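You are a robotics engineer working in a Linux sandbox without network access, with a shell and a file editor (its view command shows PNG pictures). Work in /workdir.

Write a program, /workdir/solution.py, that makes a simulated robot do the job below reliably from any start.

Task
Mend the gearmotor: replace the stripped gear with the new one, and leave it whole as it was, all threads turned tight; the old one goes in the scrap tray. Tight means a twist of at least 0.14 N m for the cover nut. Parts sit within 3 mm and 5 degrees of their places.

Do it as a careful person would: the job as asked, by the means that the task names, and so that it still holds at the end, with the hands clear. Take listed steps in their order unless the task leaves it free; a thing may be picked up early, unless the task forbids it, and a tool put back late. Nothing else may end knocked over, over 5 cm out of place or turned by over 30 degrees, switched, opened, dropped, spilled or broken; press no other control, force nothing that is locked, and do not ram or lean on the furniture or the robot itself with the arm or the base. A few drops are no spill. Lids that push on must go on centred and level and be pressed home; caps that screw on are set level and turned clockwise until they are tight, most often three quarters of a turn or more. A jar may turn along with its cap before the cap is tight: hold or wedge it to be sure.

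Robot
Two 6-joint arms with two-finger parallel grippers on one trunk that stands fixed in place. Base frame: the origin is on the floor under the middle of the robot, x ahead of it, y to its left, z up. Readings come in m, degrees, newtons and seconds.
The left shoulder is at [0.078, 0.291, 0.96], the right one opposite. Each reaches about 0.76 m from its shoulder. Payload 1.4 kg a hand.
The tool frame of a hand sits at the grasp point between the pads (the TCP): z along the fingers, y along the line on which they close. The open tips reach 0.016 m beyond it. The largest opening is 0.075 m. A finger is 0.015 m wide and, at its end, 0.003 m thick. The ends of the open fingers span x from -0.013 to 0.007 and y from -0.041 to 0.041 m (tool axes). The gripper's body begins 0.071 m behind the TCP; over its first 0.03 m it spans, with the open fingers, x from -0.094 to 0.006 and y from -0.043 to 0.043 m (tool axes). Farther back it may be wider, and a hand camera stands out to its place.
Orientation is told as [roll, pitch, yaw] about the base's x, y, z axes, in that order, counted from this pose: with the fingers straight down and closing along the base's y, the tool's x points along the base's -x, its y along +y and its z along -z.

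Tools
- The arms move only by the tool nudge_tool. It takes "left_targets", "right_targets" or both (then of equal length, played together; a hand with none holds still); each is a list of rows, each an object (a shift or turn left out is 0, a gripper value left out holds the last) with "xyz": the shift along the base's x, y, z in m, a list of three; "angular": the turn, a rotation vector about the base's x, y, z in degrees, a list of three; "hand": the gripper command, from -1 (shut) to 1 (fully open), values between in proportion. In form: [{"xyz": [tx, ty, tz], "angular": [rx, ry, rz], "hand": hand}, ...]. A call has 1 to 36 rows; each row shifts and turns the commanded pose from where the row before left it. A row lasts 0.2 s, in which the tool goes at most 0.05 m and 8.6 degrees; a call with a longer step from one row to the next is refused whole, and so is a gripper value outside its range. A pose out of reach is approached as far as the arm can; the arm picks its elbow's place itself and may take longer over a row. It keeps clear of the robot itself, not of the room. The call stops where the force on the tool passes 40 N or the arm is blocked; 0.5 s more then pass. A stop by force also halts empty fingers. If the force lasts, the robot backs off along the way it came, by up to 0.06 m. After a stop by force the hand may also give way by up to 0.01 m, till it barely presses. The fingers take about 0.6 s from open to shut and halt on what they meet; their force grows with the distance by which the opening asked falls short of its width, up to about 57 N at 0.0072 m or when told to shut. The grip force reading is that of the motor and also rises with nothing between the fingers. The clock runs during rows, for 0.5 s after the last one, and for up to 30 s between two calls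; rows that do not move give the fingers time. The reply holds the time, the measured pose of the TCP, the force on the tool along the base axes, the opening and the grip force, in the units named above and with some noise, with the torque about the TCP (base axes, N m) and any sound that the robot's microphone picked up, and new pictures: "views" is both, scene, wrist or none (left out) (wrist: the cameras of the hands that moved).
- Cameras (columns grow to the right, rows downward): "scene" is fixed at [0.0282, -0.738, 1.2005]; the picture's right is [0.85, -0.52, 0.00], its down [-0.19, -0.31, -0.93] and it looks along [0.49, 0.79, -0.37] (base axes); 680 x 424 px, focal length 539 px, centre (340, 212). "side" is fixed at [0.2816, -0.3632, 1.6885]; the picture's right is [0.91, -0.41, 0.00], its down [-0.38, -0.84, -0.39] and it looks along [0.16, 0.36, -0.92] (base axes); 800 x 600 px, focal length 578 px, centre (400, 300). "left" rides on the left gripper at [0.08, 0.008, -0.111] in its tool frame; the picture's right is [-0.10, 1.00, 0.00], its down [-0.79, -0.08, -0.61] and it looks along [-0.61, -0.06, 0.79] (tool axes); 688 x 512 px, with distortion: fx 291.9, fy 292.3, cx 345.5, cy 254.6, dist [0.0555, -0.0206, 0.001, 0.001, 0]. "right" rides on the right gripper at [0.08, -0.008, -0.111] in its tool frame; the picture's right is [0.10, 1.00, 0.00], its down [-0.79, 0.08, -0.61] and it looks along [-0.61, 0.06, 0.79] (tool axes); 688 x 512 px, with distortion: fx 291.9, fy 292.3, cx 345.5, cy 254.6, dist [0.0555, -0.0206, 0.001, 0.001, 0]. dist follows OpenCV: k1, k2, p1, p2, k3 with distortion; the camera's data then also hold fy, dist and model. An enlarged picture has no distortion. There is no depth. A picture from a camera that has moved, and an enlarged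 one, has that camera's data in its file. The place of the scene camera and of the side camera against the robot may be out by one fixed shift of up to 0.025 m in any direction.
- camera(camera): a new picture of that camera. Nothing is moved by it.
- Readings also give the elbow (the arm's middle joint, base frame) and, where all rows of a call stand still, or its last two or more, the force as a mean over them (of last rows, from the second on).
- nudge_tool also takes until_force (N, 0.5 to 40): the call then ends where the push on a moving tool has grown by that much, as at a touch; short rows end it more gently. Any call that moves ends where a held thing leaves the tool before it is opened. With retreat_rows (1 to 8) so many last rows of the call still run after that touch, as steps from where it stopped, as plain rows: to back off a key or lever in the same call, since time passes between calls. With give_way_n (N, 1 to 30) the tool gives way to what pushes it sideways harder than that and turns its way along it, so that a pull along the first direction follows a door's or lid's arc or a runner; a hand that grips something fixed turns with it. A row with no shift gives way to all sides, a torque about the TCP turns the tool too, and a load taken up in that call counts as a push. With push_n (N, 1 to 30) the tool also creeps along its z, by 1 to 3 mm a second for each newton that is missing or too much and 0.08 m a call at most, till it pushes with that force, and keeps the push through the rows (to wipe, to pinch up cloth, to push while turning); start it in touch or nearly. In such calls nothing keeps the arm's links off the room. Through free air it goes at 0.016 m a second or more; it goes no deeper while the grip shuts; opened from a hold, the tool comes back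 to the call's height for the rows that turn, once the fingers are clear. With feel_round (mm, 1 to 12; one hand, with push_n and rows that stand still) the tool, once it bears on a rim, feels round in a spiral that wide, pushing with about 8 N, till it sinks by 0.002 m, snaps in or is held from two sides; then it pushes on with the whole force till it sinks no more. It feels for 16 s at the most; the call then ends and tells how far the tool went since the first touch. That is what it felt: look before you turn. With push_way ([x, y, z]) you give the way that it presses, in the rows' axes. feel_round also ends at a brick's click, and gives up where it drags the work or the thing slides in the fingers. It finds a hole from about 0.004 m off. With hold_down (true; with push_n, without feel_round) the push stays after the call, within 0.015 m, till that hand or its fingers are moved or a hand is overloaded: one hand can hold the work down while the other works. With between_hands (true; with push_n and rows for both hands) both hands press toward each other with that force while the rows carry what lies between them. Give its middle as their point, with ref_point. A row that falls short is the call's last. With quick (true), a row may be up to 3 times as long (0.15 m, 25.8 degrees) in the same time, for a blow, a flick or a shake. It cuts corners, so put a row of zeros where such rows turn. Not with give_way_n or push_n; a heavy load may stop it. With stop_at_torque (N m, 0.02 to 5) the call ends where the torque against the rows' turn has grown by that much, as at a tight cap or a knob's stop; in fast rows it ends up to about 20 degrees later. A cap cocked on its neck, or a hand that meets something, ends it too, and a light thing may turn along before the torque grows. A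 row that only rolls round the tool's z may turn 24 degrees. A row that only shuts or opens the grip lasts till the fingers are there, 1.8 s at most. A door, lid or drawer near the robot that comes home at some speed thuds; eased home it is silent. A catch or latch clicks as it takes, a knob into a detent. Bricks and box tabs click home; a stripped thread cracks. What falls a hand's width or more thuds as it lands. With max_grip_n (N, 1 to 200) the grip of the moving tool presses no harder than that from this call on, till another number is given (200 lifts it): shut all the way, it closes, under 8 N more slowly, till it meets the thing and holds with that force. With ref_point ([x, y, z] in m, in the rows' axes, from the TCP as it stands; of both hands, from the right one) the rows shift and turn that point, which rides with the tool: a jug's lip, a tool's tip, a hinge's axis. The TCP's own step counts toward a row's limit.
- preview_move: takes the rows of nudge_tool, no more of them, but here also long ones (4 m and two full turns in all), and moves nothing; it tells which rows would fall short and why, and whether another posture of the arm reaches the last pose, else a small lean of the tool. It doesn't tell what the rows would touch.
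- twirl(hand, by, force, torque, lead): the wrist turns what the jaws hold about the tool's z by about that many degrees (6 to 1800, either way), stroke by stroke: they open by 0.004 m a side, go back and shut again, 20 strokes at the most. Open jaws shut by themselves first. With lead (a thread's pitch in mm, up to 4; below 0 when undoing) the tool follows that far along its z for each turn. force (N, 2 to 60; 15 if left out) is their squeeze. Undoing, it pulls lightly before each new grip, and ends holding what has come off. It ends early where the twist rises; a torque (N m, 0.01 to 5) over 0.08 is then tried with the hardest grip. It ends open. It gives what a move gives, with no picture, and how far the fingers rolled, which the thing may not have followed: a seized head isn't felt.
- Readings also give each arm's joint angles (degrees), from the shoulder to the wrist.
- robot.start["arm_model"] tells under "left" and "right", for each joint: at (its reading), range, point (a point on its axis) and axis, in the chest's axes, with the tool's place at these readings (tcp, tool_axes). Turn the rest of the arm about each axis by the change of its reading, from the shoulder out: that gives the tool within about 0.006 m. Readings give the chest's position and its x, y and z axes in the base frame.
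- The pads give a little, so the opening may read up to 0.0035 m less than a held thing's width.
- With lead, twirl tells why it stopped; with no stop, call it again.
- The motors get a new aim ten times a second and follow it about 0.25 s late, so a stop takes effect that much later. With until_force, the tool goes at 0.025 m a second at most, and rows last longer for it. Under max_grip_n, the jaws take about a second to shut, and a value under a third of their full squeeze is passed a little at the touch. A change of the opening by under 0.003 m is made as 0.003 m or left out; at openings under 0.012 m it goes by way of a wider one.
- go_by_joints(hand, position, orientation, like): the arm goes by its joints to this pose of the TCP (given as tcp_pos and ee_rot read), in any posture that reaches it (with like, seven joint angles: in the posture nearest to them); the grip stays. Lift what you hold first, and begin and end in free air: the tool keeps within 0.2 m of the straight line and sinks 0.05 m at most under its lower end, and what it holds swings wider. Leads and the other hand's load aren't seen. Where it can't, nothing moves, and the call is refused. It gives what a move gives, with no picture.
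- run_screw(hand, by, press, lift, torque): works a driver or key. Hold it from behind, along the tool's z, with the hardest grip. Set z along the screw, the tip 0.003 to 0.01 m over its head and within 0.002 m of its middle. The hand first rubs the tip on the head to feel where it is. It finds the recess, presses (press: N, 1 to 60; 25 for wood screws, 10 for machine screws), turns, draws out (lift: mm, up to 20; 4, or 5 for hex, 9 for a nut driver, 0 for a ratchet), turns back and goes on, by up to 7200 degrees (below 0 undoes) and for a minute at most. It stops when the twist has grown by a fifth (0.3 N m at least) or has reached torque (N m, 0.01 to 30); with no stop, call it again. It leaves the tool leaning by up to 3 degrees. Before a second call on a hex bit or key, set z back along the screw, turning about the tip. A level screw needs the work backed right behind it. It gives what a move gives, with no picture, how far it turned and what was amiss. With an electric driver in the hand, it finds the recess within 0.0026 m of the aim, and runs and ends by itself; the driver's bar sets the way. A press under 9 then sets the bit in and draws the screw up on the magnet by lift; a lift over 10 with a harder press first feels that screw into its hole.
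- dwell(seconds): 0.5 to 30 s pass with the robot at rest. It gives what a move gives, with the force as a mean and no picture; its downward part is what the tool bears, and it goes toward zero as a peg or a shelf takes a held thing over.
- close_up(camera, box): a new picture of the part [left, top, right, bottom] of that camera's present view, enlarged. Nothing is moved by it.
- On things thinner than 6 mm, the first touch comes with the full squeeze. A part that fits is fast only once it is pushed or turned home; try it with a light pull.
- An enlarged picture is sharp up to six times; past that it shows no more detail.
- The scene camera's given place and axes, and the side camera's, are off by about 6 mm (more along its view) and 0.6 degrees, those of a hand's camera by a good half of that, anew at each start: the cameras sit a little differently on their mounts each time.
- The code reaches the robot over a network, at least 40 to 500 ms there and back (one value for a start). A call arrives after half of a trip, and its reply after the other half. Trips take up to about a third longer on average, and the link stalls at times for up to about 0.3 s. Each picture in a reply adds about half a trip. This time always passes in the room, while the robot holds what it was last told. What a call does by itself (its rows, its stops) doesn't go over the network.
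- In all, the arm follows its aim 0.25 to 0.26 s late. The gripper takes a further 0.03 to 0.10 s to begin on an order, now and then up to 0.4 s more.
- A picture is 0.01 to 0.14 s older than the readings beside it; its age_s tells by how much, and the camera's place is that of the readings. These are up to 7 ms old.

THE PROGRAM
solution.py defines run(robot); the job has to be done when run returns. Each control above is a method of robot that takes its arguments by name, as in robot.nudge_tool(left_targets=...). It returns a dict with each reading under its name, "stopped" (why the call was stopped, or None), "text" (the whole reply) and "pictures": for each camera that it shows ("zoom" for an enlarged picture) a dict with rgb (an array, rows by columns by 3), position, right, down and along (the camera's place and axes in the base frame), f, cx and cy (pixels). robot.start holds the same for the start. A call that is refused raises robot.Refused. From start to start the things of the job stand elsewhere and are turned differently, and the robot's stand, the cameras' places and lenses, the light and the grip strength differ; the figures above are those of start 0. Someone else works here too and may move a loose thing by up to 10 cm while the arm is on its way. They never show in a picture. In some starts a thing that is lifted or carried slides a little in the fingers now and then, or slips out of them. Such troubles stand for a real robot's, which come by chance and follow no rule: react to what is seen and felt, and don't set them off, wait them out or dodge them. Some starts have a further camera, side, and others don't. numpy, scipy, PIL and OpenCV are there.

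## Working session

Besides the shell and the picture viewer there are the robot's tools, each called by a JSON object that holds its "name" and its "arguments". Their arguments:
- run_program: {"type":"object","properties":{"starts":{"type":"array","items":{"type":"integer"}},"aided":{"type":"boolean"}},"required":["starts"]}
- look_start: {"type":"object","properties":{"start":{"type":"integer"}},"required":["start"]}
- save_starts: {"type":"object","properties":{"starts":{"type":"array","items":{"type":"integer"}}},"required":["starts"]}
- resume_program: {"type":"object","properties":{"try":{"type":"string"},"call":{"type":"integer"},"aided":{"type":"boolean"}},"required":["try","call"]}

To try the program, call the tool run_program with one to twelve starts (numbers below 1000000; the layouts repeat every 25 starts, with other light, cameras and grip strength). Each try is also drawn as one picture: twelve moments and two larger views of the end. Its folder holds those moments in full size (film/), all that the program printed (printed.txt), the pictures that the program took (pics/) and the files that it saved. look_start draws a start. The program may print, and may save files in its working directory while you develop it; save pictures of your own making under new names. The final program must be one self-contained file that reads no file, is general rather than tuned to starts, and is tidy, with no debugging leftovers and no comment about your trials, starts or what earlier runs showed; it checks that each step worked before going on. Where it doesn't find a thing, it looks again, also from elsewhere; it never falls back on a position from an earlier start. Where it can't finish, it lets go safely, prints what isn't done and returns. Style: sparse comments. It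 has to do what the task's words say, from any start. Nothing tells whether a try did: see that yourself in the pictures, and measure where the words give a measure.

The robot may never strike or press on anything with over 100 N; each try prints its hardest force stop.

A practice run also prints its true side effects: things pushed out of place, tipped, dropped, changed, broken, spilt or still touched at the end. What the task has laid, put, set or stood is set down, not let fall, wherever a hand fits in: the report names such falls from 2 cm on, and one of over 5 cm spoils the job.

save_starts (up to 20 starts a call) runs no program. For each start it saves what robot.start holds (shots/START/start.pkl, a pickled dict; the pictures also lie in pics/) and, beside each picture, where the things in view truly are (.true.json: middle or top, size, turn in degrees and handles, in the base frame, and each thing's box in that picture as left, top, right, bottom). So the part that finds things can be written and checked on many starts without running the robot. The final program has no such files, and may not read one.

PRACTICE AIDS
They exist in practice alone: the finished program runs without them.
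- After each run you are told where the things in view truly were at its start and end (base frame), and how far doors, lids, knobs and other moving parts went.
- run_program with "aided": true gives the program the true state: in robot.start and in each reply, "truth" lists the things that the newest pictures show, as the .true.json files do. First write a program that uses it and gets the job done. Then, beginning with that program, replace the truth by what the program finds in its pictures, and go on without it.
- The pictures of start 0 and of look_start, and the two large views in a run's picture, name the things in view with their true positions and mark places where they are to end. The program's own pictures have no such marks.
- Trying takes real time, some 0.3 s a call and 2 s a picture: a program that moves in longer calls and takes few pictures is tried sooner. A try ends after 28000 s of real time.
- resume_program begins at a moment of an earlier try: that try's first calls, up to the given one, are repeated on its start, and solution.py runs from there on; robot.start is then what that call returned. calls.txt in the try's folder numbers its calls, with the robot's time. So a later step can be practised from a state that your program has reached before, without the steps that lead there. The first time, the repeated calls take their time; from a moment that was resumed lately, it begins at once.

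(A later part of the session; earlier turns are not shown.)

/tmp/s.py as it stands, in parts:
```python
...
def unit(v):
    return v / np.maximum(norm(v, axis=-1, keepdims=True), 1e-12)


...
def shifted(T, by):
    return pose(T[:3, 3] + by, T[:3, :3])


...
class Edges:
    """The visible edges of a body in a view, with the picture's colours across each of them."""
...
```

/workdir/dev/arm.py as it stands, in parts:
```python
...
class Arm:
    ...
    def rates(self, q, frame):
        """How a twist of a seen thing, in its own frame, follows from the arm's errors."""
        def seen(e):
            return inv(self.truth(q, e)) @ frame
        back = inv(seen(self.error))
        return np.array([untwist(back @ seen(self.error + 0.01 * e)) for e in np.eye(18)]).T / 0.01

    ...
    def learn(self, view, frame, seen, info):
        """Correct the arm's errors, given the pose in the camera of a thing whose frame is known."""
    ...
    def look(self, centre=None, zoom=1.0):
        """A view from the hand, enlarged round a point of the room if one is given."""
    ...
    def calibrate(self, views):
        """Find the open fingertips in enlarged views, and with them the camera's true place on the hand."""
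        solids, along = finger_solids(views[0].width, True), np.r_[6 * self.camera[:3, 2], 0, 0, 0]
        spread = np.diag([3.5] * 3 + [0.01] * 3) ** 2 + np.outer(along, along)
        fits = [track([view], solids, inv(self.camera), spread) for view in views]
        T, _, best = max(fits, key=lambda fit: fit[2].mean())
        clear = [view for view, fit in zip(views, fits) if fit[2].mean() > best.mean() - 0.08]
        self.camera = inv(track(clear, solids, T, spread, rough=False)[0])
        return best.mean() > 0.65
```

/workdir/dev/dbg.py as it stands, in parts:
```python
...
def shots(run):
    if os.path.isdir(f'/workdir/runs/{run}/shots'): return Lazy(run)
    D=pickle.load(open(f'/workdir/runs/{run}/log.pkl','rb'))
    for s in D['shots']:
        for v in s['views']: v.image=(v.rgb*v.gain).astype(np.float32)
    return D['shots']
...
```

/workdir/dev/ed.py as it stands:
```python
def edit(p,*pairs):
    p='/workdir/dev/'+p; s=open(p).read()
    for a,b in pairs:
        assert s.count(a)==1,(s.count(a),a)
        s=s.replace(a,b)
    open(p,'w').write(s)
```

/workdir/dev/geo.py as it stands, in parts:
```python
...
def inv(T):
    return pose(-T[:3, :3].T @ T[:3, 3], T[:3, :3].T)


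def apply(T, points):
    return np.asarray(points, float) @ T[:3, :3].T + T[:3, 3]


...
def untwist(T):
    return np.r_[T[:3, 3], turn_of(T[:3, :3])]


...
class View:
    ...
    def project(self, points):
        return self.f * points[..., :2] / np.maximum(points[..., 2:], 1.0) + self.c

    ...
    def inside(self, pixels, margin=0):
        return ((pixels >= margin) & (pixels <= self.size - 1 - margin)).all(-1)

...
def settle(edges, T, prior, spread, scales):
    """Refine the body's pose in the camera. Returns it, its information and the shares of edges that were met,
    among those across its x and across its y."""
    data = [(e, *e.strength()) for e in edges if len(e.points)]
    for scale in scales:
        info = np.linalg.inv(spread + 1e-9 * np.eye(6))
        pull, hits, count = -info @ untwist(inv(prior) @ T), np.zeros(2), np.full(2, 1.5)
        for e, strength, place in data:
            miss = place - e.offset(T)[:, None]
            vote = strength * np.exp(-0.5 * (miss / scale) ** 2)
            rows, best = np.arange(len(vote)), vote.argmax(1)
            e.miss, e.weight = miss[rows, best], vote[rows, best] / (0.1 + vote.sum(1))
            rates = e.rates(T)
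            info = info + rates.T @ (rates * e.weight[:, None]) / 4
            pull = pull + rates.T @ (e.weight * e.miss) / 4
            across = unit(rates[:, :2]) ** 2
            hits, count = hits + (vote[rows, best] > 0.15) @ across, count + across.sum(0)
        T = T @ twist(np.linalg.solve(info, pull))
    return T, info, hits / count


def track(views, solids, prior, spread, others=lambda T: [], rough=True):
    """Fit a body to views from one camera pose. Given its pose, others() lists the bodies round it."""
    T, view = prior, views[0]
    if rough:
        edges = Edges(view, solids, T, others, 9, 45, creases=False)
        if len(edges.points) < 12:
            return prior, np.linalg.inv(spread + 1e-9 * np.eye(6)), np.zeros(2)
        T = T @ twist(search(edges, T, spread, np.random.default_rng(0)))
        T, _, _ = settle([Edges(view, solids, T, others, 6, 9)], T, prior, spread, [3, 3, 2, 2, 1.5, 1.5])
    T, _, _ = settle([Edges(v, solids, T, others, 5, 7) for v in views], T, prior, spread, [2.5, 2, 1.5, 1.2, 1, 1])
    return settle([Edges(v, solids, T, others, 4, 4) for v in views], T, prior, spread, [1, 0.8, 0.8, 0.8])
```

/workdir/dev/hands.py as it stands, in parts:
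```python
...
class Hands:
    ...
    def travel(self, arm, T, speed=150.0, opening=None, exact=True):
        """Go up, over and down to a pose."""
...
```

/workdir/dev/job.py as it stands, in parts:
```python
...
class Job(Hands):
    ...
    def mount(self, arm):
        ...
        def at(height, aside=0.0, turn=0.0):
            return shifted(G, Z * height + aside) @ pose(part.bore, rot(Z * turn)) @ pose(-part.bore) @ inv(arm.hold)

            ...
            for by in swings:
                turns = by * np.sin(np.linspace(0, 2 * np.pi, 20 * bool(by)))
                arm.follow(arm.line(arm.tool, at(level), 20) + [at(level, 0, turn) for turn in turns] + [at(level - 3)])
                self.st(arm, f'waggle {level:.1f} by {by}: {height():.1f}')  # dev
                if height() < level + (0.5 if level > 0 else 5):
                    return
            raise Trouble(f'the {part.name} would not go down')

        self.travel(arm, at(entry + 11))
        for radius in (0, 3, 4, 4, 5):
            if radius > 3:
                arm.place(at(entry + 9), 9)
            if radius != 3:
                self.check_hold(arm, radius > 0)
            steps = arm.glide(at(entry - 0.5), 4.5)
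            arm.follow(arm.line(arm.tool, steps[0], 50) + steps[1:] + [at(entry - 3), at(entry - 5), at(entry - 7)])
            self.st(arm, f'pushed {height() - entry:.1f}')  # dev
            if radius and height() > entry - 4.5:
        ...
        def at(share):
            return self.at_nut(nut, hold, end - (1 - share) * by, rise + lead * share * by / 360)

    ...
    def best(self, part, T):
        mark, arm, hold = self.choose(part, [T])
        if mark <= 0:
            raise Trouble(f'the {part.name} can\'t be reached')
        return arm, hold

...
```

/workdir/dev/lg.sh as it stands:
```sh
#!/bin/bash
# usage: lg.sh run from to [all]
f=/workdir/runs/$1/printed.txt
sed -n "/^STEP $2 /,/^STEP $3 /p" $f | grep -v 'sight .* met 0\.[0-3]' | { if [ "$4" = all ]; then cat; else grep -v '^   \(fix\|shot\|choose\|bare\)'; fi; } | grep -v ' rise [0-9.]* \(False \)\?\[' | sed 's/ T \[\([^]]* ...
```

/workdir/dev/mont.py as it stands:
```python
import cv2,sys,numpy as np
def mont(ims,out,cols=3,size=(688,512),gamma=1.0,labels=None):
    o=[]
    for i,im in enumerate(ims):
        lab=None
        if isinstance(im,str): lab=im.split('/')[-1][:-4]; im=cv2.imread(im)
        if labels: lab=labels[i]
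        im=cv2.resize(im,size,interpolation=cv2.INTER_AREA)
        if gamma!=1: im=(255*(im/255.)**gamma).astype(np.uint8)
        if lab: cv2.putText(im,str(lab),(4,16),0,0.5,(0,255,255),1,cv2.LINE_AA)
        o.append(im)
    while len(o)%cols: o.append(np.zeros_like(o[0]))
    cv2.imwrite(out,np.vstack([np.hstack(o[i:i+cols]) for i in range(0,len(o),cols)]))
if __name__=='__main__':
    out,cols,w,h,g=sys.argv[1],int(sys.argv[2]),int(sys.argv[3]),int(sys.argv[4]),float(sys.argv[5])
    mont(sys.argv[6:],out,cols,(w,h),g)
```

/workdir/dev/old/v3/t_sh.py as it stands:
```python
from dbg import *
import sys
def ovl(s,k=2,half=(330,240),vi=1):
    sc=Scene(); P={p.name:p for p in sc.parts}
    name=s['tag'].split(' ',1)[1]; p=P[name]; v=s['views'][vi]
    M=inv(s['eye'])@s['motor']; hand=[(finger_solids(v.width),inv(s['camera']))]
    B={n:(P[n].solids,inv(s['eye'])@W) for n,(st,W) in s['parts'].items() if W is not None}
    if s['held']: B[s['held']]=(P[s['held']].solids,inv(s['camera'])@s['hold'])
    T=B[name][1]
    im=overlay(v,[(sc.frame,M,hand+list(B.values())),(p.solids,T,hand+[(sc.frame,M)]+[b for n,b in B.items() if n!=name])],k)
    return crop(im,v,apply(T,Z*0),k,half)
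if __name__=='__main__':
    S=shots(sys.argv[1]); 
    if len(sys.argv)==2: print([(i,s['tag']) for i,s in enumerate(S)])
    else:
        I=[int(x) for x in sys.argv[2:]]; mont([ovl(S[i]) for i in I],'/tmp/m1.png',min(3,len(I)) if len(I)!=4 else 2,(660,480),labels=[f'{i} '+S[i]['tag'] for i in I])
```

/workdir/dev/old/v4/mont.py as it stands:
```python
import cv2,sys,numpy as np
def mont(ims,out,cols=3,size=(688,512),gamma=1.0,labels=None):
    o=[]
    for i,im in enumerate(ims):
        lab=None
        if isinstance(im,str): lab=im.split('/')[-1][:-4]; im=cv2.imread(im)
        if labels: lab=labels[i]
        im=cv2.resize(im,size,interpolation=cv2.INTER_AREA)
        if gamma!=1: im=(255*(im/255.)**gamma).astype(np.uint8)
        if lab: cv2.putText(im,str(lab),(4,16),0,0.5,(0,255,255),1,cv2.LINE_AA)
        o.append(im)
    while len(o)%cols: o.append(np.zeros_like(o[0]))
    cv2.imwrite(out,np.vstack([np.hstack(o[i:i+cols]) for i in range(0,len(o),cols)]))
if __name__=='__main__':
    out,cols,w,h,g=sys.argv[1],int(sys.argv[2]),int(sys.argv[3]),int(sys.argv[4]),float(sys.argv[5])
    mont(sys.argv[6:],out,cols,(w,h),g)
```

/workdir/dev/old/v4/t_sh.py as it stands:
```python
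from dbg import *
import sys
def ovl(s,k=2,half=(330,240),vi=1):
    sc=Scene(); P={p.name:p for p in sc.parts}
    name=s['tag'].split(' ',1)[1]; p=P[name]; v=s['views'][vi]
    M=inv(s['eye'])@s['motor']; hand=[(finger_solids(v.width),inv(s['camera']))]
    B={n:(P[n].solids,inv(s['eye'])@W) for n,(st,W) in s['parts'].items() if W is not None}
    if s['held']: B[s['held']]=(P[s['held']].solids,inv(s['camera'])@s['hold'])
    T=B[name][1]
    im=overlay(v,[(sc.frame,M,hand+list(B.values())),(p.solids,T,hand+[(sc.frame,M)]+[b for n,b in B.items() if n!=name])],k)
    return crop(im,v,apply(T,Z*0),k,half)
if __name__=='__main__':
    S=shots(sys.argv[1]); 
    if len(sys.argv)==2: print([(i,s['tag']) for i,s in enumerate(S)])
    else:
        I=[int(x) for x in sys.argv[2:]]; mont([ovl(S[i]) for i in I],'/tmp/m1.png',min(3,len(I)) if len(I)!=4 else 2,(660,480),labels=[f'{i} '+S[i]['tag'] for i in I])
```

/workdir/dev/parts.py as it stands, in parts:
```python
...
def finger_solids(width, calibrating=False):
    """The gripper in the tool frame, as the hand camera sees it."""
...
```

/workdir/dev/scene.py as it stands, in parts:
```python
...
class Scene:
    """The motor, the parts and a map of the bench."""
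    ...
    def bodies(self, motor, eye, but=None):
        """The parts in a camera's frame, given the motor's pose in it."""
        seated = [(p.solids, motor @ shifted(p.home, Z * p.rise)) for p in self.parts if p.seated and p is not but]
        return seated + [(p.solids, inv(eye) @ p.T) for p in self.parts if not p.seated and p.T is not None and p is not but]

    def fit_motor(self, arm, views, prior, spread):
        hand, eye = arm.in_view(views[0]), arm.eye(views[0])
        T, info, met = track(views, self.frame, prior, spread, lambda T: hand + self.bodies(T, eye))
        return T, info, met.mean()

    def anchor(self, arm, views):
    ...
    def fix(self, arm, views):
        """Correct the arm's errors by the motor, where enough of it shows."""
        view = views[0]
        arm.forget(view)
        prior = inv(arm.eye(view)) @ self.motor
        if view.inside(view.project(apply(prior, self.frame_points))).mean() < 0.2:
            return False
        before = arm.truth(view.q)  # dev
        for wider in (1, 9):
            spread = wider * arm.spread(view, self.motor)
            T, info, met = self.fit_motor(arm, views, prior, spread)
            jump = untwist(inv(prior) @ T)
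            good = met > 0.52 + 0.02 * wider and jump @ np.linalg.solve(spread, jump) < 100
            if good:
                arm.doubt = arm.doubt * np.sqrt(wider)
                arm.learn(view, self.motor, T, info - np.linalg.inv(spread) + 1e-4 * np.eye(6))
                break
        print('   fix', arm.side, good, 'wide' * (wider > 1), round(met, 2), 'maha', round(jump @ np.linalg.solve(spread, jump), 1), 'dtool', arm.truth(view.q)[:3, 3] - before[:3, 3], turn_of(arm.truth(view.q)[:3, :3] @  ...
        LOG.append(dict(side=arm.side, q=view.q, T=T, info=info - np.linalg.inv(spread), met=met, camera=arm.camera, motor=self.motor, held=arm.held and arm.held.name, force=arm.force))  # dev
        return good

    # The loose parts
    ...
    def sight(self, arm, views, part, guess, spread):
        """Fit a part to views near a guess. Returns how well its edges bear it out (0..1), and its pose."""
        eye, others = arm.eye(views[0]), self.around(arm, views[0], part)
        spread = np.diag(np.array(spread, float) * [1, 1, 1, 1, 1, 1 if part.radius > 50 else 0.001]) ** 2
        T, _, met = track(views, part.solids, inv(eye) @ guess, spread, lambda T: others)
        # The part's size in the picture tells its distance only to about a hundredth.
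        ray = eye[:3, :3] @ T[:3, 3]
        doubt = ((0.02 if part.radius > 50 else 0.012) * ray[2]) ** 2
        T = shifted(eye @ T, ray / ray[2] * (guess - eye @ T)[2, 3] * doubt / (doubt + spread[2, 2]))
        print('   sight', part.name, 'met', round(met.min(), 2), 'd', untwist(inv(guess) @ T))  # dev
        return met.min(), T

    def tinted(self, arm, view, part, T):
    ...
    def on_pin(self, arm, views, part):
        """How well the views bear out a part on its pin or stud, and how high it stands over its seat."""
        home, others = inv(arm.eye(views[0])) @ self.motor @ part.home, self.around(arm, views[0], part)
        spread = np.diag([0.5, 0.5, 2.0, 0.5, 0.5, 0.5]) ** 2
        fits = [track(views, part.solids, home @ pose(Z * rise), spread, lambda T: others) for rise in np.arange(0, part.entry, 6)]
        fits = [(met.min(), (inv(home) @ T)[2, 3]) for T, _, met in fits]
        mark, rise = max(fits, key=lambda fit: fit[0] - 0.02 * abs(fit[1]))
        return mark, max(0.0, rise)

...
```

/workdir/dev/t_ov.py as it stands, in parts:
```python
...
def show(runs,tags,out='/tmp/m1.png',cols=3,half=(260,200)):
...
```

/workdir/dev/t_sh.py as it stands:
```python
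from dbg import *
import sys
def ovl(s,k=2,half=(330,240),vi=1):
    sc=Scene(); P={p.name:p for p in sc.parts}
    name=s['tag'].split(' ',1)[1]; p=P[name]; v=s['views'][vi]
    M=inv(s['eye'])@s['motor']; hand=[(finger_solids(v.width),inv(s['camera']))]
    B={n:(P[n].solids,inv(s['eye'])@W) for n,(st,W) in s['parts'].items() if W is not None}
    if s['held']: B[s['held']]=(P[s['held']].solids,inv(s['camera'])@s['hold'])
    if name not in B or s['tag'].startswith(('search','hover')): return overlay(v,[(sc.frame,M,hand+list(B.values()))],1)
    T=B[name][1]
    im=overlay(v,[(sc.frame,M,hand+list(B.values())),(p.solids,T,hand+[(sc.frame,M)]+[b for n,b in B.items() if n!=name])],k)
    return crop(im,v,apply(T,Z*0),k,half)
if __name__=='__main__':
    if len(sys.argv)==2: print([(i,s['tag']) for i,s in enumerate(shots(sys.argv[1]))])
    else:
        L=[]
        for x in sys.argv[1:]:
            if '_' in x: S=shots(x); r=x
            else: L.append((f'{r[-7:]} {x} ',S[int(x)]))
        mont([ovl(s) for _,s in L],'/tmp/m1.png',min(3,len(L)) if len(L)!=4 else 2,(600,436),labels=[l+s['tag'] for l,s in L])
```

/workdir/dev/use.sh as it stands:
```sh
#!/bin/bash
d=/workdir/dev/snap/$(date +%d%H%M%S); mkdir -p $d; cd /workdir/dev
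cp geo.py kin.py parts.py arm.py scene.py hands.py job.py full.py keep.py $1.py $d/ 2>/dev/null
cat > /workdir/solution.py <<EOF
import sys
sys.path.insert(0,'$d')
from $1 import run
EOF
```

View /tmp/m1.png

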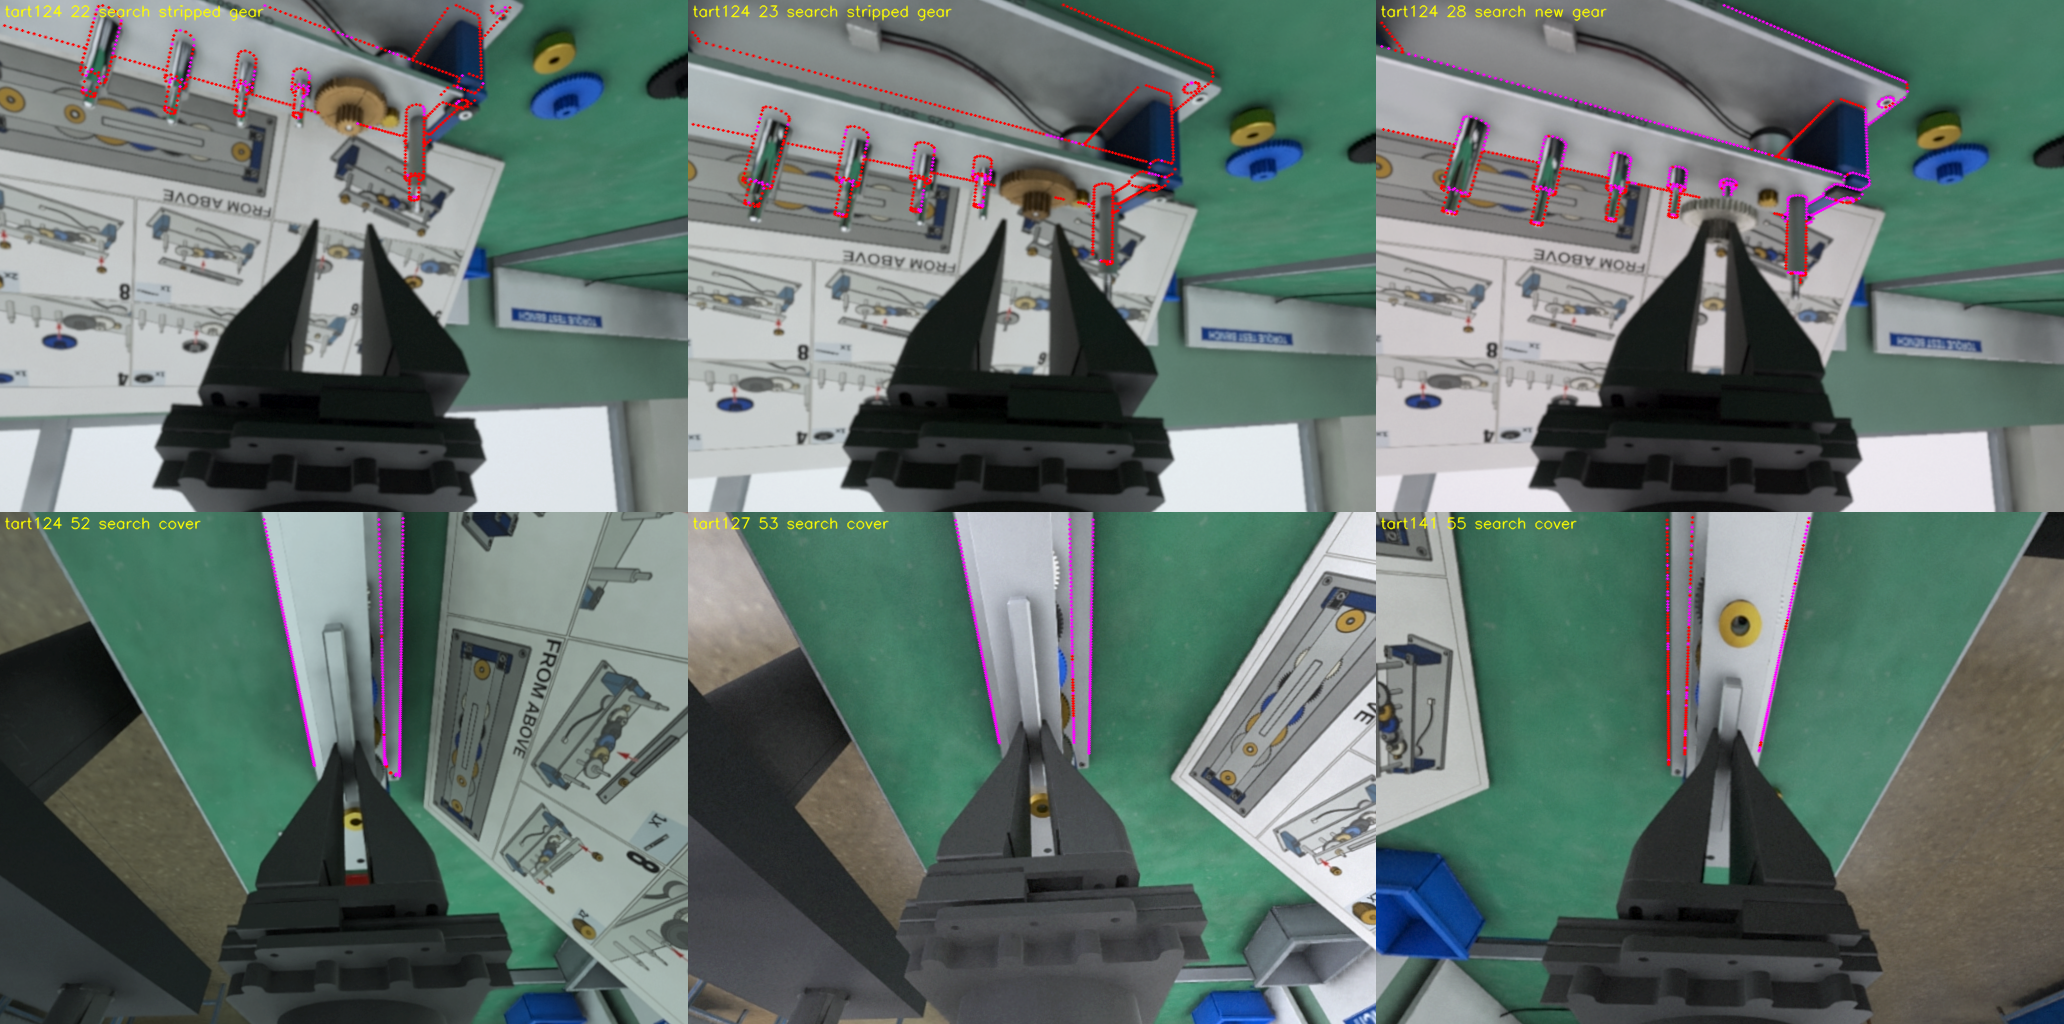

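```bash
cd /workdir/runs; for r in 030_* 031_* 036_*; do t=$(grep -c '   fix .* True' $r/printed.txt); f=$(grep -c '   fix .* False' $r/printed.txt); echo -n "$r $t/$f; "; done; echo; for r in 031_* 036_*; do grep -A1 '   fix .* False' $r/printed.txt | grep -v '^--' | paste - - | sed "s/^/$r/; s/  */ /g; s/dtool \[0. 0. 0.\] \[0. 0. 0.\]//" | cut -c1-140; done | grep shot | head -90
```

```text
030_start1 75/1; 030_start10 80/0; 030_start14 149/1; 030_start16 112/1; 030_start2 81/1; 030_start3 77/0; 030_start4 83/0; 030_start5 87/1; 030_start6 81/1; 030_start7 74/1; 030_start8 80/0; 030_start9 78/1; 031_start100 75/1; 031_start111 74/2; 031_start112 79/0; 031_start113 81/0; 031_start115 84/0; 031_start116 76/2; 031_start117 79/1; 031_start118 121/4; 031_start119 77/0; 031_start120 79/2; 031_start121 166/0; 031_start122 74/0; 036_start118 93/0; 036_start124 82/5; 036_start127 76/2; 036_start130 77/0; 036_start131 86/1; 036_start134 76/2; 036_start138 73/3; 036_start141 83/3; 036_start142 68/1; 036_start143 81/0; 036_start146 72/0; 036_start148 75/1; 
031_start100 fix left False wide 0.46 maha 2.3  [-54. 53. 71. 40. 105. -55.]	 shot 21 over new gear
031_start111 fix right False wide 0.49 maha 2.2  [ 34. 33. 110. 28. 84. 36.]	 shot 17 over stripped gear
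031_start111 fix left False wide 0.48 maha 1.4  [ -9. 45. 63. 73. 88. -101.]	 shot 45 held cover
031_start116 fix right False wide 0.0 maha 0.0  [ 28. 57. 66. 54. 92. 102.]	 shot 26 over black gear
031_start116 fix right False wide 0.51 maha 1.9  [ 12. 45. 63. 68. 92. -34.]	 shot 43 held cover
031_start117 fix right False wide 0.67 maha 2.5  [ 18. 40. 71. 67. 91. -29.]	 shot 47 held cover
031_start118 fix right False wide 0.0 maha 0.0  [ 13. 25. 85. 62. 87. -39.]	 shot 42 search new gear
031_start118 fix right False wide 0.0 maha 0.0  [ 13. 24. 85. 63. 87. -39.]	 shot 70 search new gear
031_start118 fix right False wide 0.0 maha 0.0  [ 13. 25. 85. 62. 87. -39.]	 shot 98 search new gear
031_start118 fix right False wide 0.0 maha 0.0  [ 19. -4. 119. 56. 86. -37.]	 shot 99 search new gear
031_start120 fix left False wide 0.52 maha 1.0  [-25. 29. 90. 63. 89. 65.]	 shot 47 held cover
031_start120 fix left False wide 0.49 maha 1.2  [-24. 28. 93. 58. 90. 64.]	 shot 48 over cover
036_start124 fix right False wide 0.52 maha 1.0  [53. 51. 60. 32. 67. 32.]	 shot 22 over stripped gear
036_start124 fix right False wide 0.41 maha 3.6  [53. 54. 66. 24. 67. 31.]	 shot 23 over stripped gear
036_start124 fix right False wide 0.47 maha 0.9  [63. 35. 84. 38. 56. 57.]	 shot 29 hover new gear
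036_start124 fix left False wide 0.55 maha 4.9  [-33. 20. 103. 46. 93. -36.]	 shot 30 over new gear
036_start124 fix left False wide 0.65 maha 4.7  [-22. 17. 136. 25. 87. 63.]	 shot 51 over cover
036_start127 fix left False wide 0.47 maha 0.3  [-32. 32. 84. 63. 89. 56.]	 shot 53 held cover
036_start127 fix left False wide 0.46 maha 0.4  [-32. 32. 86. 60. 90. 56.]	 shot 54 over cover
036_start131 fix left False wide 0.5 maha 6.1  [ -4. 44. 64. 73. 92. -95.]	 shot 54 held cover
036_start134 fix left False wide 0.51 maha 1.1  [-28. 45. 63. 72. 89. 64.]	 shot 49 held cover
036_start134 fix left False wide 0.0 maha 0.0  [ 4. 55. 70. 57. 89. 81.]	 shot 55 over first nut
036_start138 fix left False wide 0.47 maha 2.1  [-27. 44. 67. 68. 88. 62.]	 shot 5 over cover
036_start138 fix left False wide 0.46 maha 1.8  [-33. 37. 103. 41. 88. 56.]	 shot 47 over cover
036_start138 fix left False wide 0.5 maha 2.8  [-28. 44. 64. 73. 88. 62.]	 shot 48 held cover
036_start141 fix right False wide 0.51 maha 4.1  [ 34. 20. 101. 51. 72. 77.]	 shot 33 over new gear
036_start141 fix right False wide 0.55 maha 2.8  [32. 57. 64. 51. 83. 62.]	 shot 38 over black gear
036_start141 fix right False wide 0.48 maha 4.1  [ 12. 44. 63. 69. 91. -34.]	 shot 55 held cover
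036_start142 fix right False wide 0.0 maha 0.0  [-48. -5. 119. 56. 90. -70.]	 shot 74 search new gear
036_start148 fix right False wide 0.43 maha 8.2  [ 36. 32. 134. -35. 61. 26.]	 shot 24 over new gear
```

```bash
cd /workdir/runs; for r in 030_* 031_* 036_*; do grep -B7 -A3 'waggle -1.0 by 6' $r/printed.txt | grep 'waggle\|pushed\|spiral\|Trouble\|sight\|seat' | sed "s/^/$r /; s/  */ /g" | cut -c1-140; done
```

```text
030_start7 sight gold gear met 0.41 colour 0.94 d [ 0.43 -0.68 -0.21 0.12 1.37 0. ]
030_start7 sight gold gear met 0.47 colour 0.95 d [-0.38 -0.66 0.7 0.55 4.97 0. ]
030_start7 650.6 l pushed -8.6 [22.25 0.01 80.39] w 12.0 F [0.2 0.1 0.1] T [-0.01 -0.02 0.02] 
030_start7 652.0 l waggle -1.0 by 0: 5.4 [22.64 0.1 79.4 ] w 12.0 F [ 2.5 -0.7 5.3] T [0. 0.05 0. ] 
030_start7 657.5 l waggle -1.0 by 6: 3.6 [22.86 -0.21 77.64] w 11.8 F [-0.7 -0.1 3.2] T [-0.04 0.1 0.01] 
030_start7 shot 36 seated gold gear
030_start7 sight gold gear met 0.7 colour 0.95 d [-1.08 0.53 -0.51 -1.09 -2.33 -0. ]
031_start120 680.4 l spiral -2.3 [19.95 -0.99 86.72] w 11.8 F [0.7 0. 3.6] T [ 0.14 0.03 -0.02] 
031_start120 sight gold gear met 0.58 d [ 0.75 -0.09 -1.18 -0.51 1.04 -0. ]
031_start120 687.2 l pushed -2.8 [19.75 -0.87 86.21] w 11.8 F [ 1.1 -1.2 4.9] T [0.14 0.09 0.01] 
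031_start120 700.2 l spiral -4.8 [20.08 -0.81 84.2 ] w 11.8 F [ 1.5 -1.2 2.6] T [ 0.11 -0.01 0. ] 
031_start120 702.0 l waggle -1.0 by 0: 9.7 [20. -0.81 83.72] w 11.8 F [-0.6 -1. 8.2] T [ 0.17 0.01 -0.01] 
031_start120 707.9 l waggle -1.0 by 6: 8.0 [20.04 -0.67 81.95] w 11.8 F [-0.7 -1. 6.3] T [ 0.15 -0.01 -0.02] 
031_start120 713.7 l waggle -1.0 by 12: 5.2 [20.76 -0.56 79.16] w 11.8 F [-2.1 0.8 5.3] T [ 0.01 -0.03 -0.03] 
031_start120 Trouble: the gold gear would not go down.
031_start121 sight new gear met 0.71 d [ 2.16 0.26 -2.48 1.75 -0. 0. ]
031_start121 517.4 l pushed -3.6 [-57.47 -0.3 64.39] w 10.4 F [-0.2 -1.1 4.3] T [ 0. 0.01 -0.04] 
031_start121 519.2 l waggle -1.0 by 0: 10.9 [-57.06 -0.01 63.95] w 10.4 F [ 0.3 -0.3 8.9] T [-0.03 0. -0.02] 
031_start121 524.9 l waggle -1.0 by 6: 10.9 [-56.27 2.41 63.87] w 10.4 F [-1. 0.4 6.9] T [-0.03 0.02 -0.01] 
031_start121 530.7 l waggle -1.0 by 12: 10.8 [-55.65 5.26 63.79] w 10.4 F [-0.4 0.3 6. ] T [-0.02 0.02 0.02] 
031_start121 Trouble: the new gear would not go down.
031_start121 sight gold gear met 0.36 d [ 0.31 -0.41 0.21 -0.11 3.06 -0. ]
031_start121 sight gold gear met 0.53 d [-0.78 -0.39 1.72 -1.23 6.78 -0. ]
031_start121 663.3 l pushed -6.9 [22.33 -0.24 82.12] w 11.8 F [-0.6 -0.2 2.2] T [0.01 0. 0. ] 
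031_start121 664.9 l waggle -1.0 by 0: 7.5 [22.41 -0.26 81.51] w 11.8 F [3. 0.7 6.7] T [-0.05 0.1 0.01] 
031_start121 670.5 l waggle -1.0 by 6: 6.9 [22.58 -0.55 80.88] w 11.8 F [ 1.6 -0.9 5.2] T [-0.03 0.04 0.05] 
031_start121 676.0 l waggle -1.0 by 12: 6.3 [22.56 -0.5 80.28] w 11.8 F [-0.5 0.2 4.2] T [-0.1 0.03 0. ] 
031_start121 Trouble: the gold gear would not go down.
031_start121 sight gold gear met 0.34 d [-0.04 -0.37 -0.02 -0.02 2.93 -0. ]
031_start121 sight gold gear met 0.5 d [-0.91 -0.35 0.83 -1.9 6.79 -0. ]
031_start121 712.3 l pushed -7.1 [22.33 -0.12 81.94] w 11.8 F [0.2 0.8 0.5] T [-0.04 0.03 -0.03] 
031_start121 713.9 l waggle -1.0 by 0: 7.3 [22.36 -0.14 81.31] w 11.8 F [ 0.4 -0.3 5.5] T [-0.02 0.02 0.02] 
031_start121 719.5 l waggle -1.0 by 6: 6.8 [22.35 -0.09 80.8 ] w 11.8 F [ 1.2 -0.5 5.7] T [-0.06 0.07 0.03] 
031_start121 724.9 l waggle -1.0 by 12: 6.1 [23.12 -0.74 80.09] w 11.8 F [1.5 0.2 5. ] T [-0.11 0.1 -0.05] 
031_start121 Trouble: the gold gear would not go down.
031_start121 sight gold gear met 0.38 d [ 0.17 -0.73 -0.06 0.27 3.21 -0. ]
031_start121 sight gold gear met 0.51 d [-0.64 -0.68 1.2 -1.13 7.09 -0.01]
031_start121 761.4 l pushed -6.5 [22.45 -0.03 82.53] w 11.8 F [ 0.9 -0.8 1.4] T [-0.02 0.03 0.01] 
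031_start121 763.0 l waggle -1.0 by 0: 7.7 [22.61 0.01 81.72] w 11.8 F [0.7 0.5 4.2] T [-0.04 0.03 -0.01] 
031_start121 768.7 l waggle -1.0 by 6: 7.0 [22.61 -0.31 81. ] w 11.8 F [0.4 0.1 5.4] T [-0.07 0.06 -0.03] 
031_start121 774.3 l waggle -1.0 by 12: 6.2 [22.82 -0.39 80.2 ] w 11.8 F [1. 0.7 5.9] T [-0.12 0.1 -0.03] 
031_start121 Trouble: the gold gear would not go down.
036_start118 727.6 l spiral 1.2 [23.58 1.24 90.22] w 11.9 F [-0.5 -0.6 4.8] T [ 0. 0.05 -0.03] 
036_start118 sight gold gear met 0.61 d [-0.36 0.15 0.96 0.58 -2.99 -0. ]
036_start118 sight gold gear met 0.61 d [-0.57 0.18 1.43 0.01 -0.14 -0. ]
036_start118 733.0 l pushed -6.5 [20.91 -0.56 82.45] w 11.9 F [ 0.3 -0.9 1.8] T [0.07 0.08 0.02] 
036_start118 734.5 l waggle -1.0 by 0: 7.9 [20.93 -0.35 81.94] w 11.9 F [-0.4 -1. 5. ] T [ 0.16 0.13 -0.02] 
036_start118 740.1 l waggle -1.0 by 6: 7.1 [21.46 -0.63 81.07] w 11.9 F [-0.2 -0.2 4.3] T [ 0.14 0.08 -0.05] 
036_start118 745.7 l waggle -1.0 by 12: 6.0 [21.92 -0.35 80.04] w 11.9 F [-0.3 0.9 4.5] T [ 0.09 0.08 -0.05] 
036_start118 Trouble: the gold gear would not go down.
```

```bash
cd /workdir/dev; cat > t_side.py <<'EOF'
from dbg import *
for run,i in (('036_start124',52),('036_start127',53),('036_start141',55),('036_start131',54),('036_start134',49),('036_start138',48)):
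    s=shots(run)[i]; sc=Scene(); P={p.name:p for p in sc.parts}; v=s['views'][0]; sc.motor=s['motor']
    row=''
    for d in (sc.back*0,-25*sc.back,-40*sc.back,25*sc.back,40*sc.back,Z*30,Z*60):
        eye=shifted(s['eye'],d); M=inv(eye)@s['motor']
        hand=[(finger_solids(v.width),inv(s['camera'])),(P[s['held']].solids,inv(s['camera'])@s['hold'])]
        def others(T): return hand+[(P[n].solids,(T@inv(s['motor']) if st else inv(eye))@W) for n,(st,W) in s['parts'].items() if W is not None and n!=s['held']]
        c=0
        for w in s['views']:
            e=Edges(w,sc.frame,M,others,4,4); c=c+(unit(e.rates(M)[:,:2])**2).sum(0)
        row+=f' {c.round()}'
    print(run,row)
EOF
python t_side.py
```

```text
036_start124  [  8. 666.] [ 21. 414.] [ 17. 369.] [ 24. 545.] [ 33. 275.] [ 28. 632.] [ 38. 397.]
036_start127  [  0. 549.] [  8. 354.] [  6. 311.] [  0. 491.] [  0. 248.] [  1. 529.] [ 25. 356.]
036_start141  [  0. 589.] [ 26. 405.] [ 24. 370.] [  0. 459.] [  0. 212.] [ 20. 581.] [ 29. 375.]
036_start131  [  0. 695.] [  0. 280.] [  0. 235.] [ 20. 377.] [ 18. 340.] [ 13. 560.] [ 26. 533.]
036_start134  [  0. 608.] [ 17. 392.] [ 12. 340.] [  0. 511.] [  0. 228.] [ 25. 596.] [ 32. 383.]
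036_start138  [  0. 593.] [ 17. 377.] [ 12. 324.] [  0. 500.] [  0. 241.] [ 26. 580.] [ 31. 375.]
```

```bash
cd /workdir/dev; mkdir -p old/v8; cp geo.py kin.py parts.py arm.py scene.py hands.py job.py old/v8/; grep -n "met\b" *.py | grep -v '^t_\|^exp\|^dbg' | grep '^\(geo\|arm\|scene\|hands\|job\)'; python - <<'EOF'
from ed import edit
edit('geo.py',
('''Returns it, its information and the shares of edges that were met,
    among those across its x and across its y."""''','''Returns it, its information and the share of edges that were met:
    the lesser of those across its x and across its y, and their mean as far as both kinds show."""'''),
("    return T, info, hits / count\n","    return T, info, (hits / count).min(), np.average(hits / count, weights=np.minimum(count, 15))\n"),
("return prior, np.linalg.inv(spread + 1e-9 * np.eye(6)), np.zeros(2)","return prior, np.linalg.inv(spread + 1e-9 * np.eye(6)), 0.0, 0.0"),
("        T, _, _ = settle([Edges(view, solids, T, others, 6, 9)], T, prior, spread, [3, 3, 2, 2, 1.5, 1.5])","        T = settle([Edges(view, solids, T, others, 6, 9)], T, prior, spread, [3, 3, 2, 2, 1.5, 1.5])[0]"),
("    T, _, _ = settle([Edges(v, solids, T, others, 5, 7) for v in views], T, prior, spread, [2.5, 2, 1.5, 1.2, 1, 1])","    T = settle([Edges(v, solids, T, others, 5, 7) for v in views], T, prior, spread, [2.5, 2, 1.5, 1.2, 1, 1])[0]"),
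)
edit('arm.py',
("""        T, _, best = max(fits, key=lambda fit: fit[2].mean())
        clear = [view for view, fit in zip(views, fits) if fit[2].mean() > best.mean() - 0.08]
        self.camera = inv(track(clear, solids, T, spread, rough=False)[0])
        return best.mean() > 0.65
""","""        T, _, _, best = max(fits, key=lambda fit: fit[3])
        clear = [view for view, fit in zip(views, fits) if fit[3] > best - 0.08]
        self.camera = inv(track(clear, solids, T, spread, rough=False)[0])
"""))
edit('scene.py',
("""        T, info, met = track(views, self.frame, prior, spread, lambda T: hand + self.bodies(T, eye))
        return T, info, met.mean()
""","""        T, info, _, met = track(views, self.frame, prior, spread, lambda T: hand + self.bodies(T, eye))
        return T, info, met
"""),
("""        for wider in (1, 9):
            spread = wider * arm.spread(view, self.motor)
            T, info, met = self.fit_motor(arm, views, prior, spread)
            jump = untwist(inv(prior) @ T)
            good = met > 0.52 + 0.02 * wider and jump @ np.linalg.solve(spread, jump) < 100
            if good:
                arm.doubt = arm.doubt * np.sqrt(wider)
                arm.learn(view, self.motor, T, info - np.linalg.inv(spread) + 1e-4 * np.eye(6))
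                break
""","""        fits = []
        for wider in (1, 9):
            spread = wider * arm.spread(view, self.motor)
            T, info, met = self.fit_motor(arm, views, prior, spread)
            jump = untwist(inv(prior) @ T)
            fits.append((met * (jump @ np.linalg.solve(spread, jump) < 100), wider, T, info - np.linalg.inv(spread)))
            if fits[-1][0] > 0.55:
                break
        met, wider, T, info = max(fits, key=lambda fit: fit[0] - 0.015 * fit[1])
        if met > 0.45:
            arm.doubt = arm.doubt * np.sqrt(wider)
            arm.learn(view, self.motor, T, info + 1e-4 * np.eye(6))
        good = met > 0.45  # dev
"""),
("""        if view.inside(view.project(apply(prior, self.frame_points))).mean() < 0.2:
            return False
""","""        if view.inside(view.project(apply(prior, self.frame_points))).mean() < 0.2:
            return
"""),
("info=info - np.linalg.inv(spread), met=met","info=info, met=met"),
("        return good\n",""),
("        T, _, met = track(views, part.solids, inv(eye) @ guess, spread, lambda T: others)","        T, _, met, _ = track(views, part.solids, inv(eye) @ guess, spread, lambda T: others)"),
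("round(met.min(), 2), 'd'","round(met, 2), 'd'"),
("        return met.min(), T\n","        return met, T\n"),
("        fits = [(met.min(), (inv(home) @ T)[2, 3]) for T, _, met in fits]","        fits = [(met, (inv(home) @ T)[2, 3]) for T, _, met, _ in fits]"),
)
edit('job.py',
("""        self.travel(arm, at(entry + 11))
""","""        if part is scene.cover:  # from any closer it hides the motor's ends
            self.travel(arm, at(entry + 65), exact=False)
            scene.fix(arm, [arm.look()])
        self.travel(arm, at(entry + 11))
"""))
EOF
grep -n "\.fix(\|calibrate(" hands.py job.py; grep -n "track(\|settle(" geo.py arm.py scene.py hands.py job.py; sed -n 1,40p t_reach.py
```

```text
geo.py:341:    """Refine the body's pose in the camera. Returns it, its information and the shares of edges that were met,
scene.py:61:        T, info, met = track(views, self.frame, prior, spread, lambda T: hand + self.bodies(T, eye))
scene.py:62:        return T, info, met.mean()
scene.py:93:            T, info, met = self.fit_motor(arm, views, prior, spread)
scene.py:95:            good = met > 0.52 + 0.02 * wider and jump @ np.linalg.solve(spread, jump) < 100
scene.py:100:        print('   fix', arm.side, good, 'wide' * (wider > 1), round(met, 2), 'maha', round(jump @ np.linalg.solve(spread, jump), 1), 'dtool', arm.truth(view.q)[:3, 3] - before[:3, 3], turn_of(arm.truth(view.q)[:3, :3] @ before[:3, :3].T), view.q.round())  # dev
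scene.py:101:        LOG.append(dict(side=arm.side, q=view.q, T=T, info=info - np.linalg.inv(spread), met=met, camera=arm.camera, motor=self.motor, held=arm.held and arm.held.name, force=arm.force))  # dev
scene.py:116:        T, _, met = track(views, part.solids, inv(eye) @ guess, spread, lambda T: others)
scene.py:121:        print('   sight', part.name, 'met', round(met.min(), 2), 'd', untwist(inv(guess) @ T))  # dev
scene.py:122:        return met.min(), T
scene.py:160:        fits = [(met.min(), (inv(home) @ T)[2, 3]) for T, _, met in fits]
hands.py:150:        self.scene.fix(arm, views)
hands.py:237:        self.scene.fix(arm, [view])
hands.py:290:            arm.calibrate(close)
hands.py:305:            scene.fix(arm, [view])
hands.py:365:        self.scene.fix(arm, [view])
job.py:43:            scene.fix(arm, [arm.look()])
job.py:95:        self.scene.fix(arm, [arm.look()])
job.py:98:            self.scene.fix(arm, [arm.look()])
geo.py:340:def settle(edges, T, prior, spread, scales):
geo.py:361:def track(views, solids, prior, spread, others=lambda T: [], rough=True):
geo.py:369:        T = settle([Edges(view, solids, T, others, 6, 9)], T, prior, spread, [3, 3, 2, 2, 1.5, 1.5])[0]
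geo.py:370:    T = settle([Edges(v, solids, T, others, 5, 7) for v in views], T, prior, spread, [2.5, 2, 1.5, 1.2, 1, 1])[0]
geo.py:371:    return settle([Edges(v, solids, T, others, 4, 4) for v in views], T, prior, spread, [1, 0.8, 0.8, 0.8])
arm.py:243:        fits = [track([view], solids, inv(self.camera), spread) for view in views]
arm.py:246:        self.camera = inv(track(clear, solids, T, spread, rough=False)[0])
scene.py:61:        T, info, _, met = track(views, self.frame, prior, spread, lambda T: hand + self.bodies(T, eye))
scene.py:119:        T, _, met, _ = track(views, part.solids, inv(eye) @ guess, spread, lambda T: others)
scene.py:162:        fits = [track(views, part.solids, home @ pose(Z * rise), spread, lambda T: others) for rise in np.arange(0, part.entry, 6)]
from full import *
import io,contextlib,sys
class R: pass
def load(run,k):
    s=int(run.split('start')[1])%25
    r=R(); r.start=pickle.load(open(f'/workdir/shots/{s}/start.pkl','rb'))
    return restore(r,f'{run}/state{k}.pkl')
def quiet(f,*a):
    with contextlib.redirect_stdout(io.StringIO()): return f(*a)
if __name__=='__main__':
  for run in sys.argv[1:]:
    h=load(run,8); sc=h.scene; p=sc.new
    print(run,sc.motor[:3,3],yaw_of(sc.motor[:3,0]),[a.side for a in h.ready])
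    room=sc.gaps(~(sc.mat|sc.low)); 
    for v in range(190,55,-20):
        row=''
        for u in range(-200,201,25):
            P=apply(sc.motor,X*u)+v*sc.back; i,j=np.rint((P[:2]-sc.cells[0,0,:2])/4).astype(int)
            if room[i,j]<16: row+='     .'; continue
            m,a,hold=quiet(h.choose,p,[pose(P)]); c=' '
            if m<0.5: m,a,hold=quiet(h.choose,p,[pose(P)],None,CANTS); c='*'
            row+=f' {m:4.1f}{c}'
        print(v,row,flush=True)
```

```bash
cd /workdir/dev; W=150 bash lg.sh 036_start134 14 15 all | grep -v choose | head -70; bash use.sh full; python -c "
import sys; sys.path.insert(0,'/workdir'); import solution"
```

```text
STEP 14 call 423 real 2450
== fasten first nut at 768.0
 fix left True 0.84 maha 4.5 dtool [ 1.64 -2.15 -0.95] [-0.01 -0.32 -0.16] [ 4. 37. 78. 66. 90. -55.]
 shot 51 over first nut
 sight first nut met 0.78 d [ 1.06 -1.95 -0.18 0.31 0.13 -0. ]
 sight first nut met 0.84 d [ 2.01 0.44 -2.95 -0.36 -8.2 -0. ]
 sight first nut met 0.78 d [ 2.15 -0.99 -0.39 -4.93 -14.74 -0. ]
 sight first nut met 0.46 d [ 0.4 2.11 -3.58 -1.74 15.33 -0.03]
 sight first nut met 0.76 d [-0.18 2.41 -0.28 16.92 -0. 0.02]
 sight first nut met 0.79 d [-2.18 1.11 -0.17 9.13 12.73 -0.02]
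 sight first nut met 0.84 d [ 0.38 1.24 -2.9 4.2 0.59 -0. ]
 sight first nut met 0.55 d [ 0.8 -0.64 -3.62 14.14 1.36 -0.02]
 sight first nut met 0.52 d [ 0.2 0.9 0.12 10.22 -0.78 0.01]
 sight first nut met 0.49 d [ 0.67 -0.02 0.1 2.97 -5.35 -0. ]
 sight first nut met 0.44 d [ 3.36 1.42 -0.32 1.95 -7.45 0. ]
 sight first nut met 0.52 d [ 3.11 2.33 0.25 4.87 -9.83 -0.01]
 sight first nut met 0.51 d [ 1.81 2.68 0.57 8.98 -5.39 0.01]
 sight first nut met 0.43 d [ 0.94 3.57 0. 9.3 -1.23 0.02]
 sight first nut met 0.49 d [-0.39 3.59 -0.89 4.2 3.38 -0.01]
 sight first nut met 0.44 d [-0.56 0.51 -0.35 2.86 -0.14 0. ]
 sight first nut met 0.53 d [-6.13 2.48 -4.53 3.42 18.6 -0.03]
 sight first nut met 0.51 d [ -0.19 -0.76 -4.14 -0.15 -17.66 0. ]
 sight first nut met 0.58 d [-0.23 0.04 -5.19 19.28 -7.84 0.01]
 sight first nut met 0.5 d [ 0.64 -3.2 0.74 -22.49 -5.77 -0.03]
 sight first nut met 0.51 d [ 1.42 -1.68 1.98 -22.02 -24.19 -0.01]
 sight first nut met 0.47 d [-1.75 1.52 1.87 26.01 22.73 -0.02]
 sight first nut met 0.43 d [-2.04 0.56 1.4 9.77 26.14 0.06]
 sight first nut met 0.54 d [-4.13 -1.41 0.12 -5.62 20.8 0.01]
 sight first nut met 0.59 d [ -2.16 -3.72 -0.16 -16.67 9.12 -0.07]
 sight first nut met 0.51 d [ 0.27 -0.15 -1.84 3.09 1. 0. ]
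 colour 0.82
 fix left True 0.85 maha 5.1 dtool [ 2.39 -0.86 -0.35] [ 0.01 -0.29 -0.08] [ 3. 46. 87. 48. 90. -56.]
 shot 52 over first nut
 sight first nut met 0.9 d [ 0.2 0.03 -0.08 0.12 -0.4 0. ]
 sight first nut met 0.89 d [ -0.01 -2.89 -0.94 -16.25 -0.46 -0. ]
 sight first nut met 0.9 d [ 2.43 -1.48 -0.85 -7.86 -15.02 0. ]
 sight first nut met 0.9 d [ 2.39 1.33 -0.82 9. -14.98 0. ]
 sight first nut met 0.79 d [ 0.19 2.12 -1. 12.46 -1.76 -0.01]
 sight first nut met 0.9 d [-2.5 1.32 -0.8 8.9 14.1 -0. ]
 sight first nut met 0.89 d [-2.49 -1.49 -0.86 -7.91 14.1 -0. ]
 sight first nut met 0.42 d [-0.99 -0.17 -0.73 7.42 6.06 0.01]
 sight first nut met 0.44 d [ 0.06 -0.81 -0.13 0.48 -0.82 -0. ]
 sight first nut met 0.43 d [ 2.09 0.42 -0.32 7.82 -11.69 0. ]
 sight first nut met 0.44 d [ 7.59 3.34 -0.57 -3.02 -16.33 -0.02]
 sight first nut met 0.44 d [ 2.94 8.49 0.21 18.09 -0.77 -0.03]
 sight first nut met 0.41 d [-1.57 3.16 0.74 25.83 5.56 0.03]
 sight first nut met 0.4 d [-0.49 0.78 -0.13 7.73 -1.81 -0.01]
 sight first nut met 0.45 d [-0.46 -1.61 0.24 -7.5 -1.37 0. ]
 sight first nut met 0.72 d [-1.59 -0.21 4.09 2.43 18.68 0. ]
 sight first nut met 0.7 d [ -0.64 -1.29 4.2 -13.39 4.49 -0. ]
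 sight first nut met 0.4 d [-0.72 1.82 1.69 29.47 9.08 -0.02]
 sight first nut met 0.4 d [-1.98 -4.26 -2.76 1.73 -1.32 0. ]
 sight first nut met 0.44 d [-0.52 0.23 -2.56 5.18 6.53 -0. ]
 789.3 l at first nut [-159.04 -0.71 4.86] w 31.5 F [-0.8 -0.1 -0.2] T[ 0. -0.02 -0.02] 
 790.7 l gripped [-158.93 -1.01 4.9 ] w 0.0 F [-0.4 -0.3 -0.2] T[ 0.02 -0.03 -0.03] 
Trouble: the fingers missed the first nut.
 fix left True 0.86 maha 5.2 dtool [-0.5 1.81 2.8 ] [ 0.09 -0.16 0.25] [-5. 38. 62. 73. 90. 36.]
 shot 53 search new gear
 sight first nut met 0.87 d [-1.98 0.44 1. 0.49 -1.14 0. ]
 sight first nut met 0.86 d [ -0.13 -1.76 0.89 -13.94 -1.35 0. ]
 sight first nut met 0.87 d [ 1.77 -0.64 1.02 -5.72 -15.71 0. ]
 sight first nut met 0.8 d [ 0.93 1.03 0.63 7.73 -8.66 -0. ]
 sight first nut met 0.85 d [-0.14 2.11 0.9 16.14 -1.13 0.02]
 sight first nut met 0.74 d [ 1.72 1.52 -0.38 9.21 -2.9 0. ]
 sight first nut met 0.8 d [ 1.54 0.17 -0.65 -1.86 -2.49 0.01]
 sight first nut met 0.52 d [ 2.2 -0.75 0.96 -7.83 -6.27 0. ]
 sight first nut met 0.54 d [ 2.63 0.38 1.32 0.96 -10.43 0. ]
 sight first nut met 0.53 d [ 2.22 0.51 1.41 2.21 -10.22 -0. ]
 sight first nut met 0.48 d [ 2.15 1.03 0.87 4.59 -6.61 0.01]
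 sight first nut met 0.45 d [ 0.72 0.07 0.95 6.23 -7.36 -0.03]
```

```bash
cd /workdir/dev; W=150 bash lg.sh 036_start134 14 15 all | grep -v 'choose\|sight' | tail -n +8 | head -14; python t_sh.py 036_start134 51 52 53 54
```

```text
 789.3 l at first nut [-159.04 -0.71 4.86] w 31.5 F [-0.8 -0.1 -0.2] T[ 0. -0.02 -0.02] 
 790.7 l gripped [-158.93 -1.01 4.9 ] w 0.0 F [-0.4 -0.3 -0.2] T[ 0.02 -0.03 -0.03] 
Trouble: the fingers missed the first nut.
 fix left True 0.86 maha 5.2 dtool [-0.5 1.81 2.8 ] [ 0.09 -0.16 0.25] [-5. 38. 62. 73. 90. 36.]
 shot 53 search new gear
 colour 0.85
 found first nut [-244.1 50.53 1. ] tilt 1.2
 fix left True 0.85 maha 1.2 dtool [1.73 0.52 0.36] [ 0.1 -0.41 0.04] [ 4. 49. 58. 74. 89. 80.]
 shot 54 over first nut
 colour 0.84
 fix left False wide 0.0 maha 0.0 dtool [0. 0. 0.] [0. 0. 0.] [ 4. 55. 70. 57. 89. 81.]
 shot 55 over first nut
 817.1 l at first nut [-243.78 48.61 6.06] w 31.2 F [-2. -0.2 0.4] T[ 0.01 -0.01 -0.04] 
 818.5 l gripped [-244.2 48.95 5.64] w 18.6 F [-1.7 -0.3 1. ] T[ 0.04 -0.03 0.01] 
```

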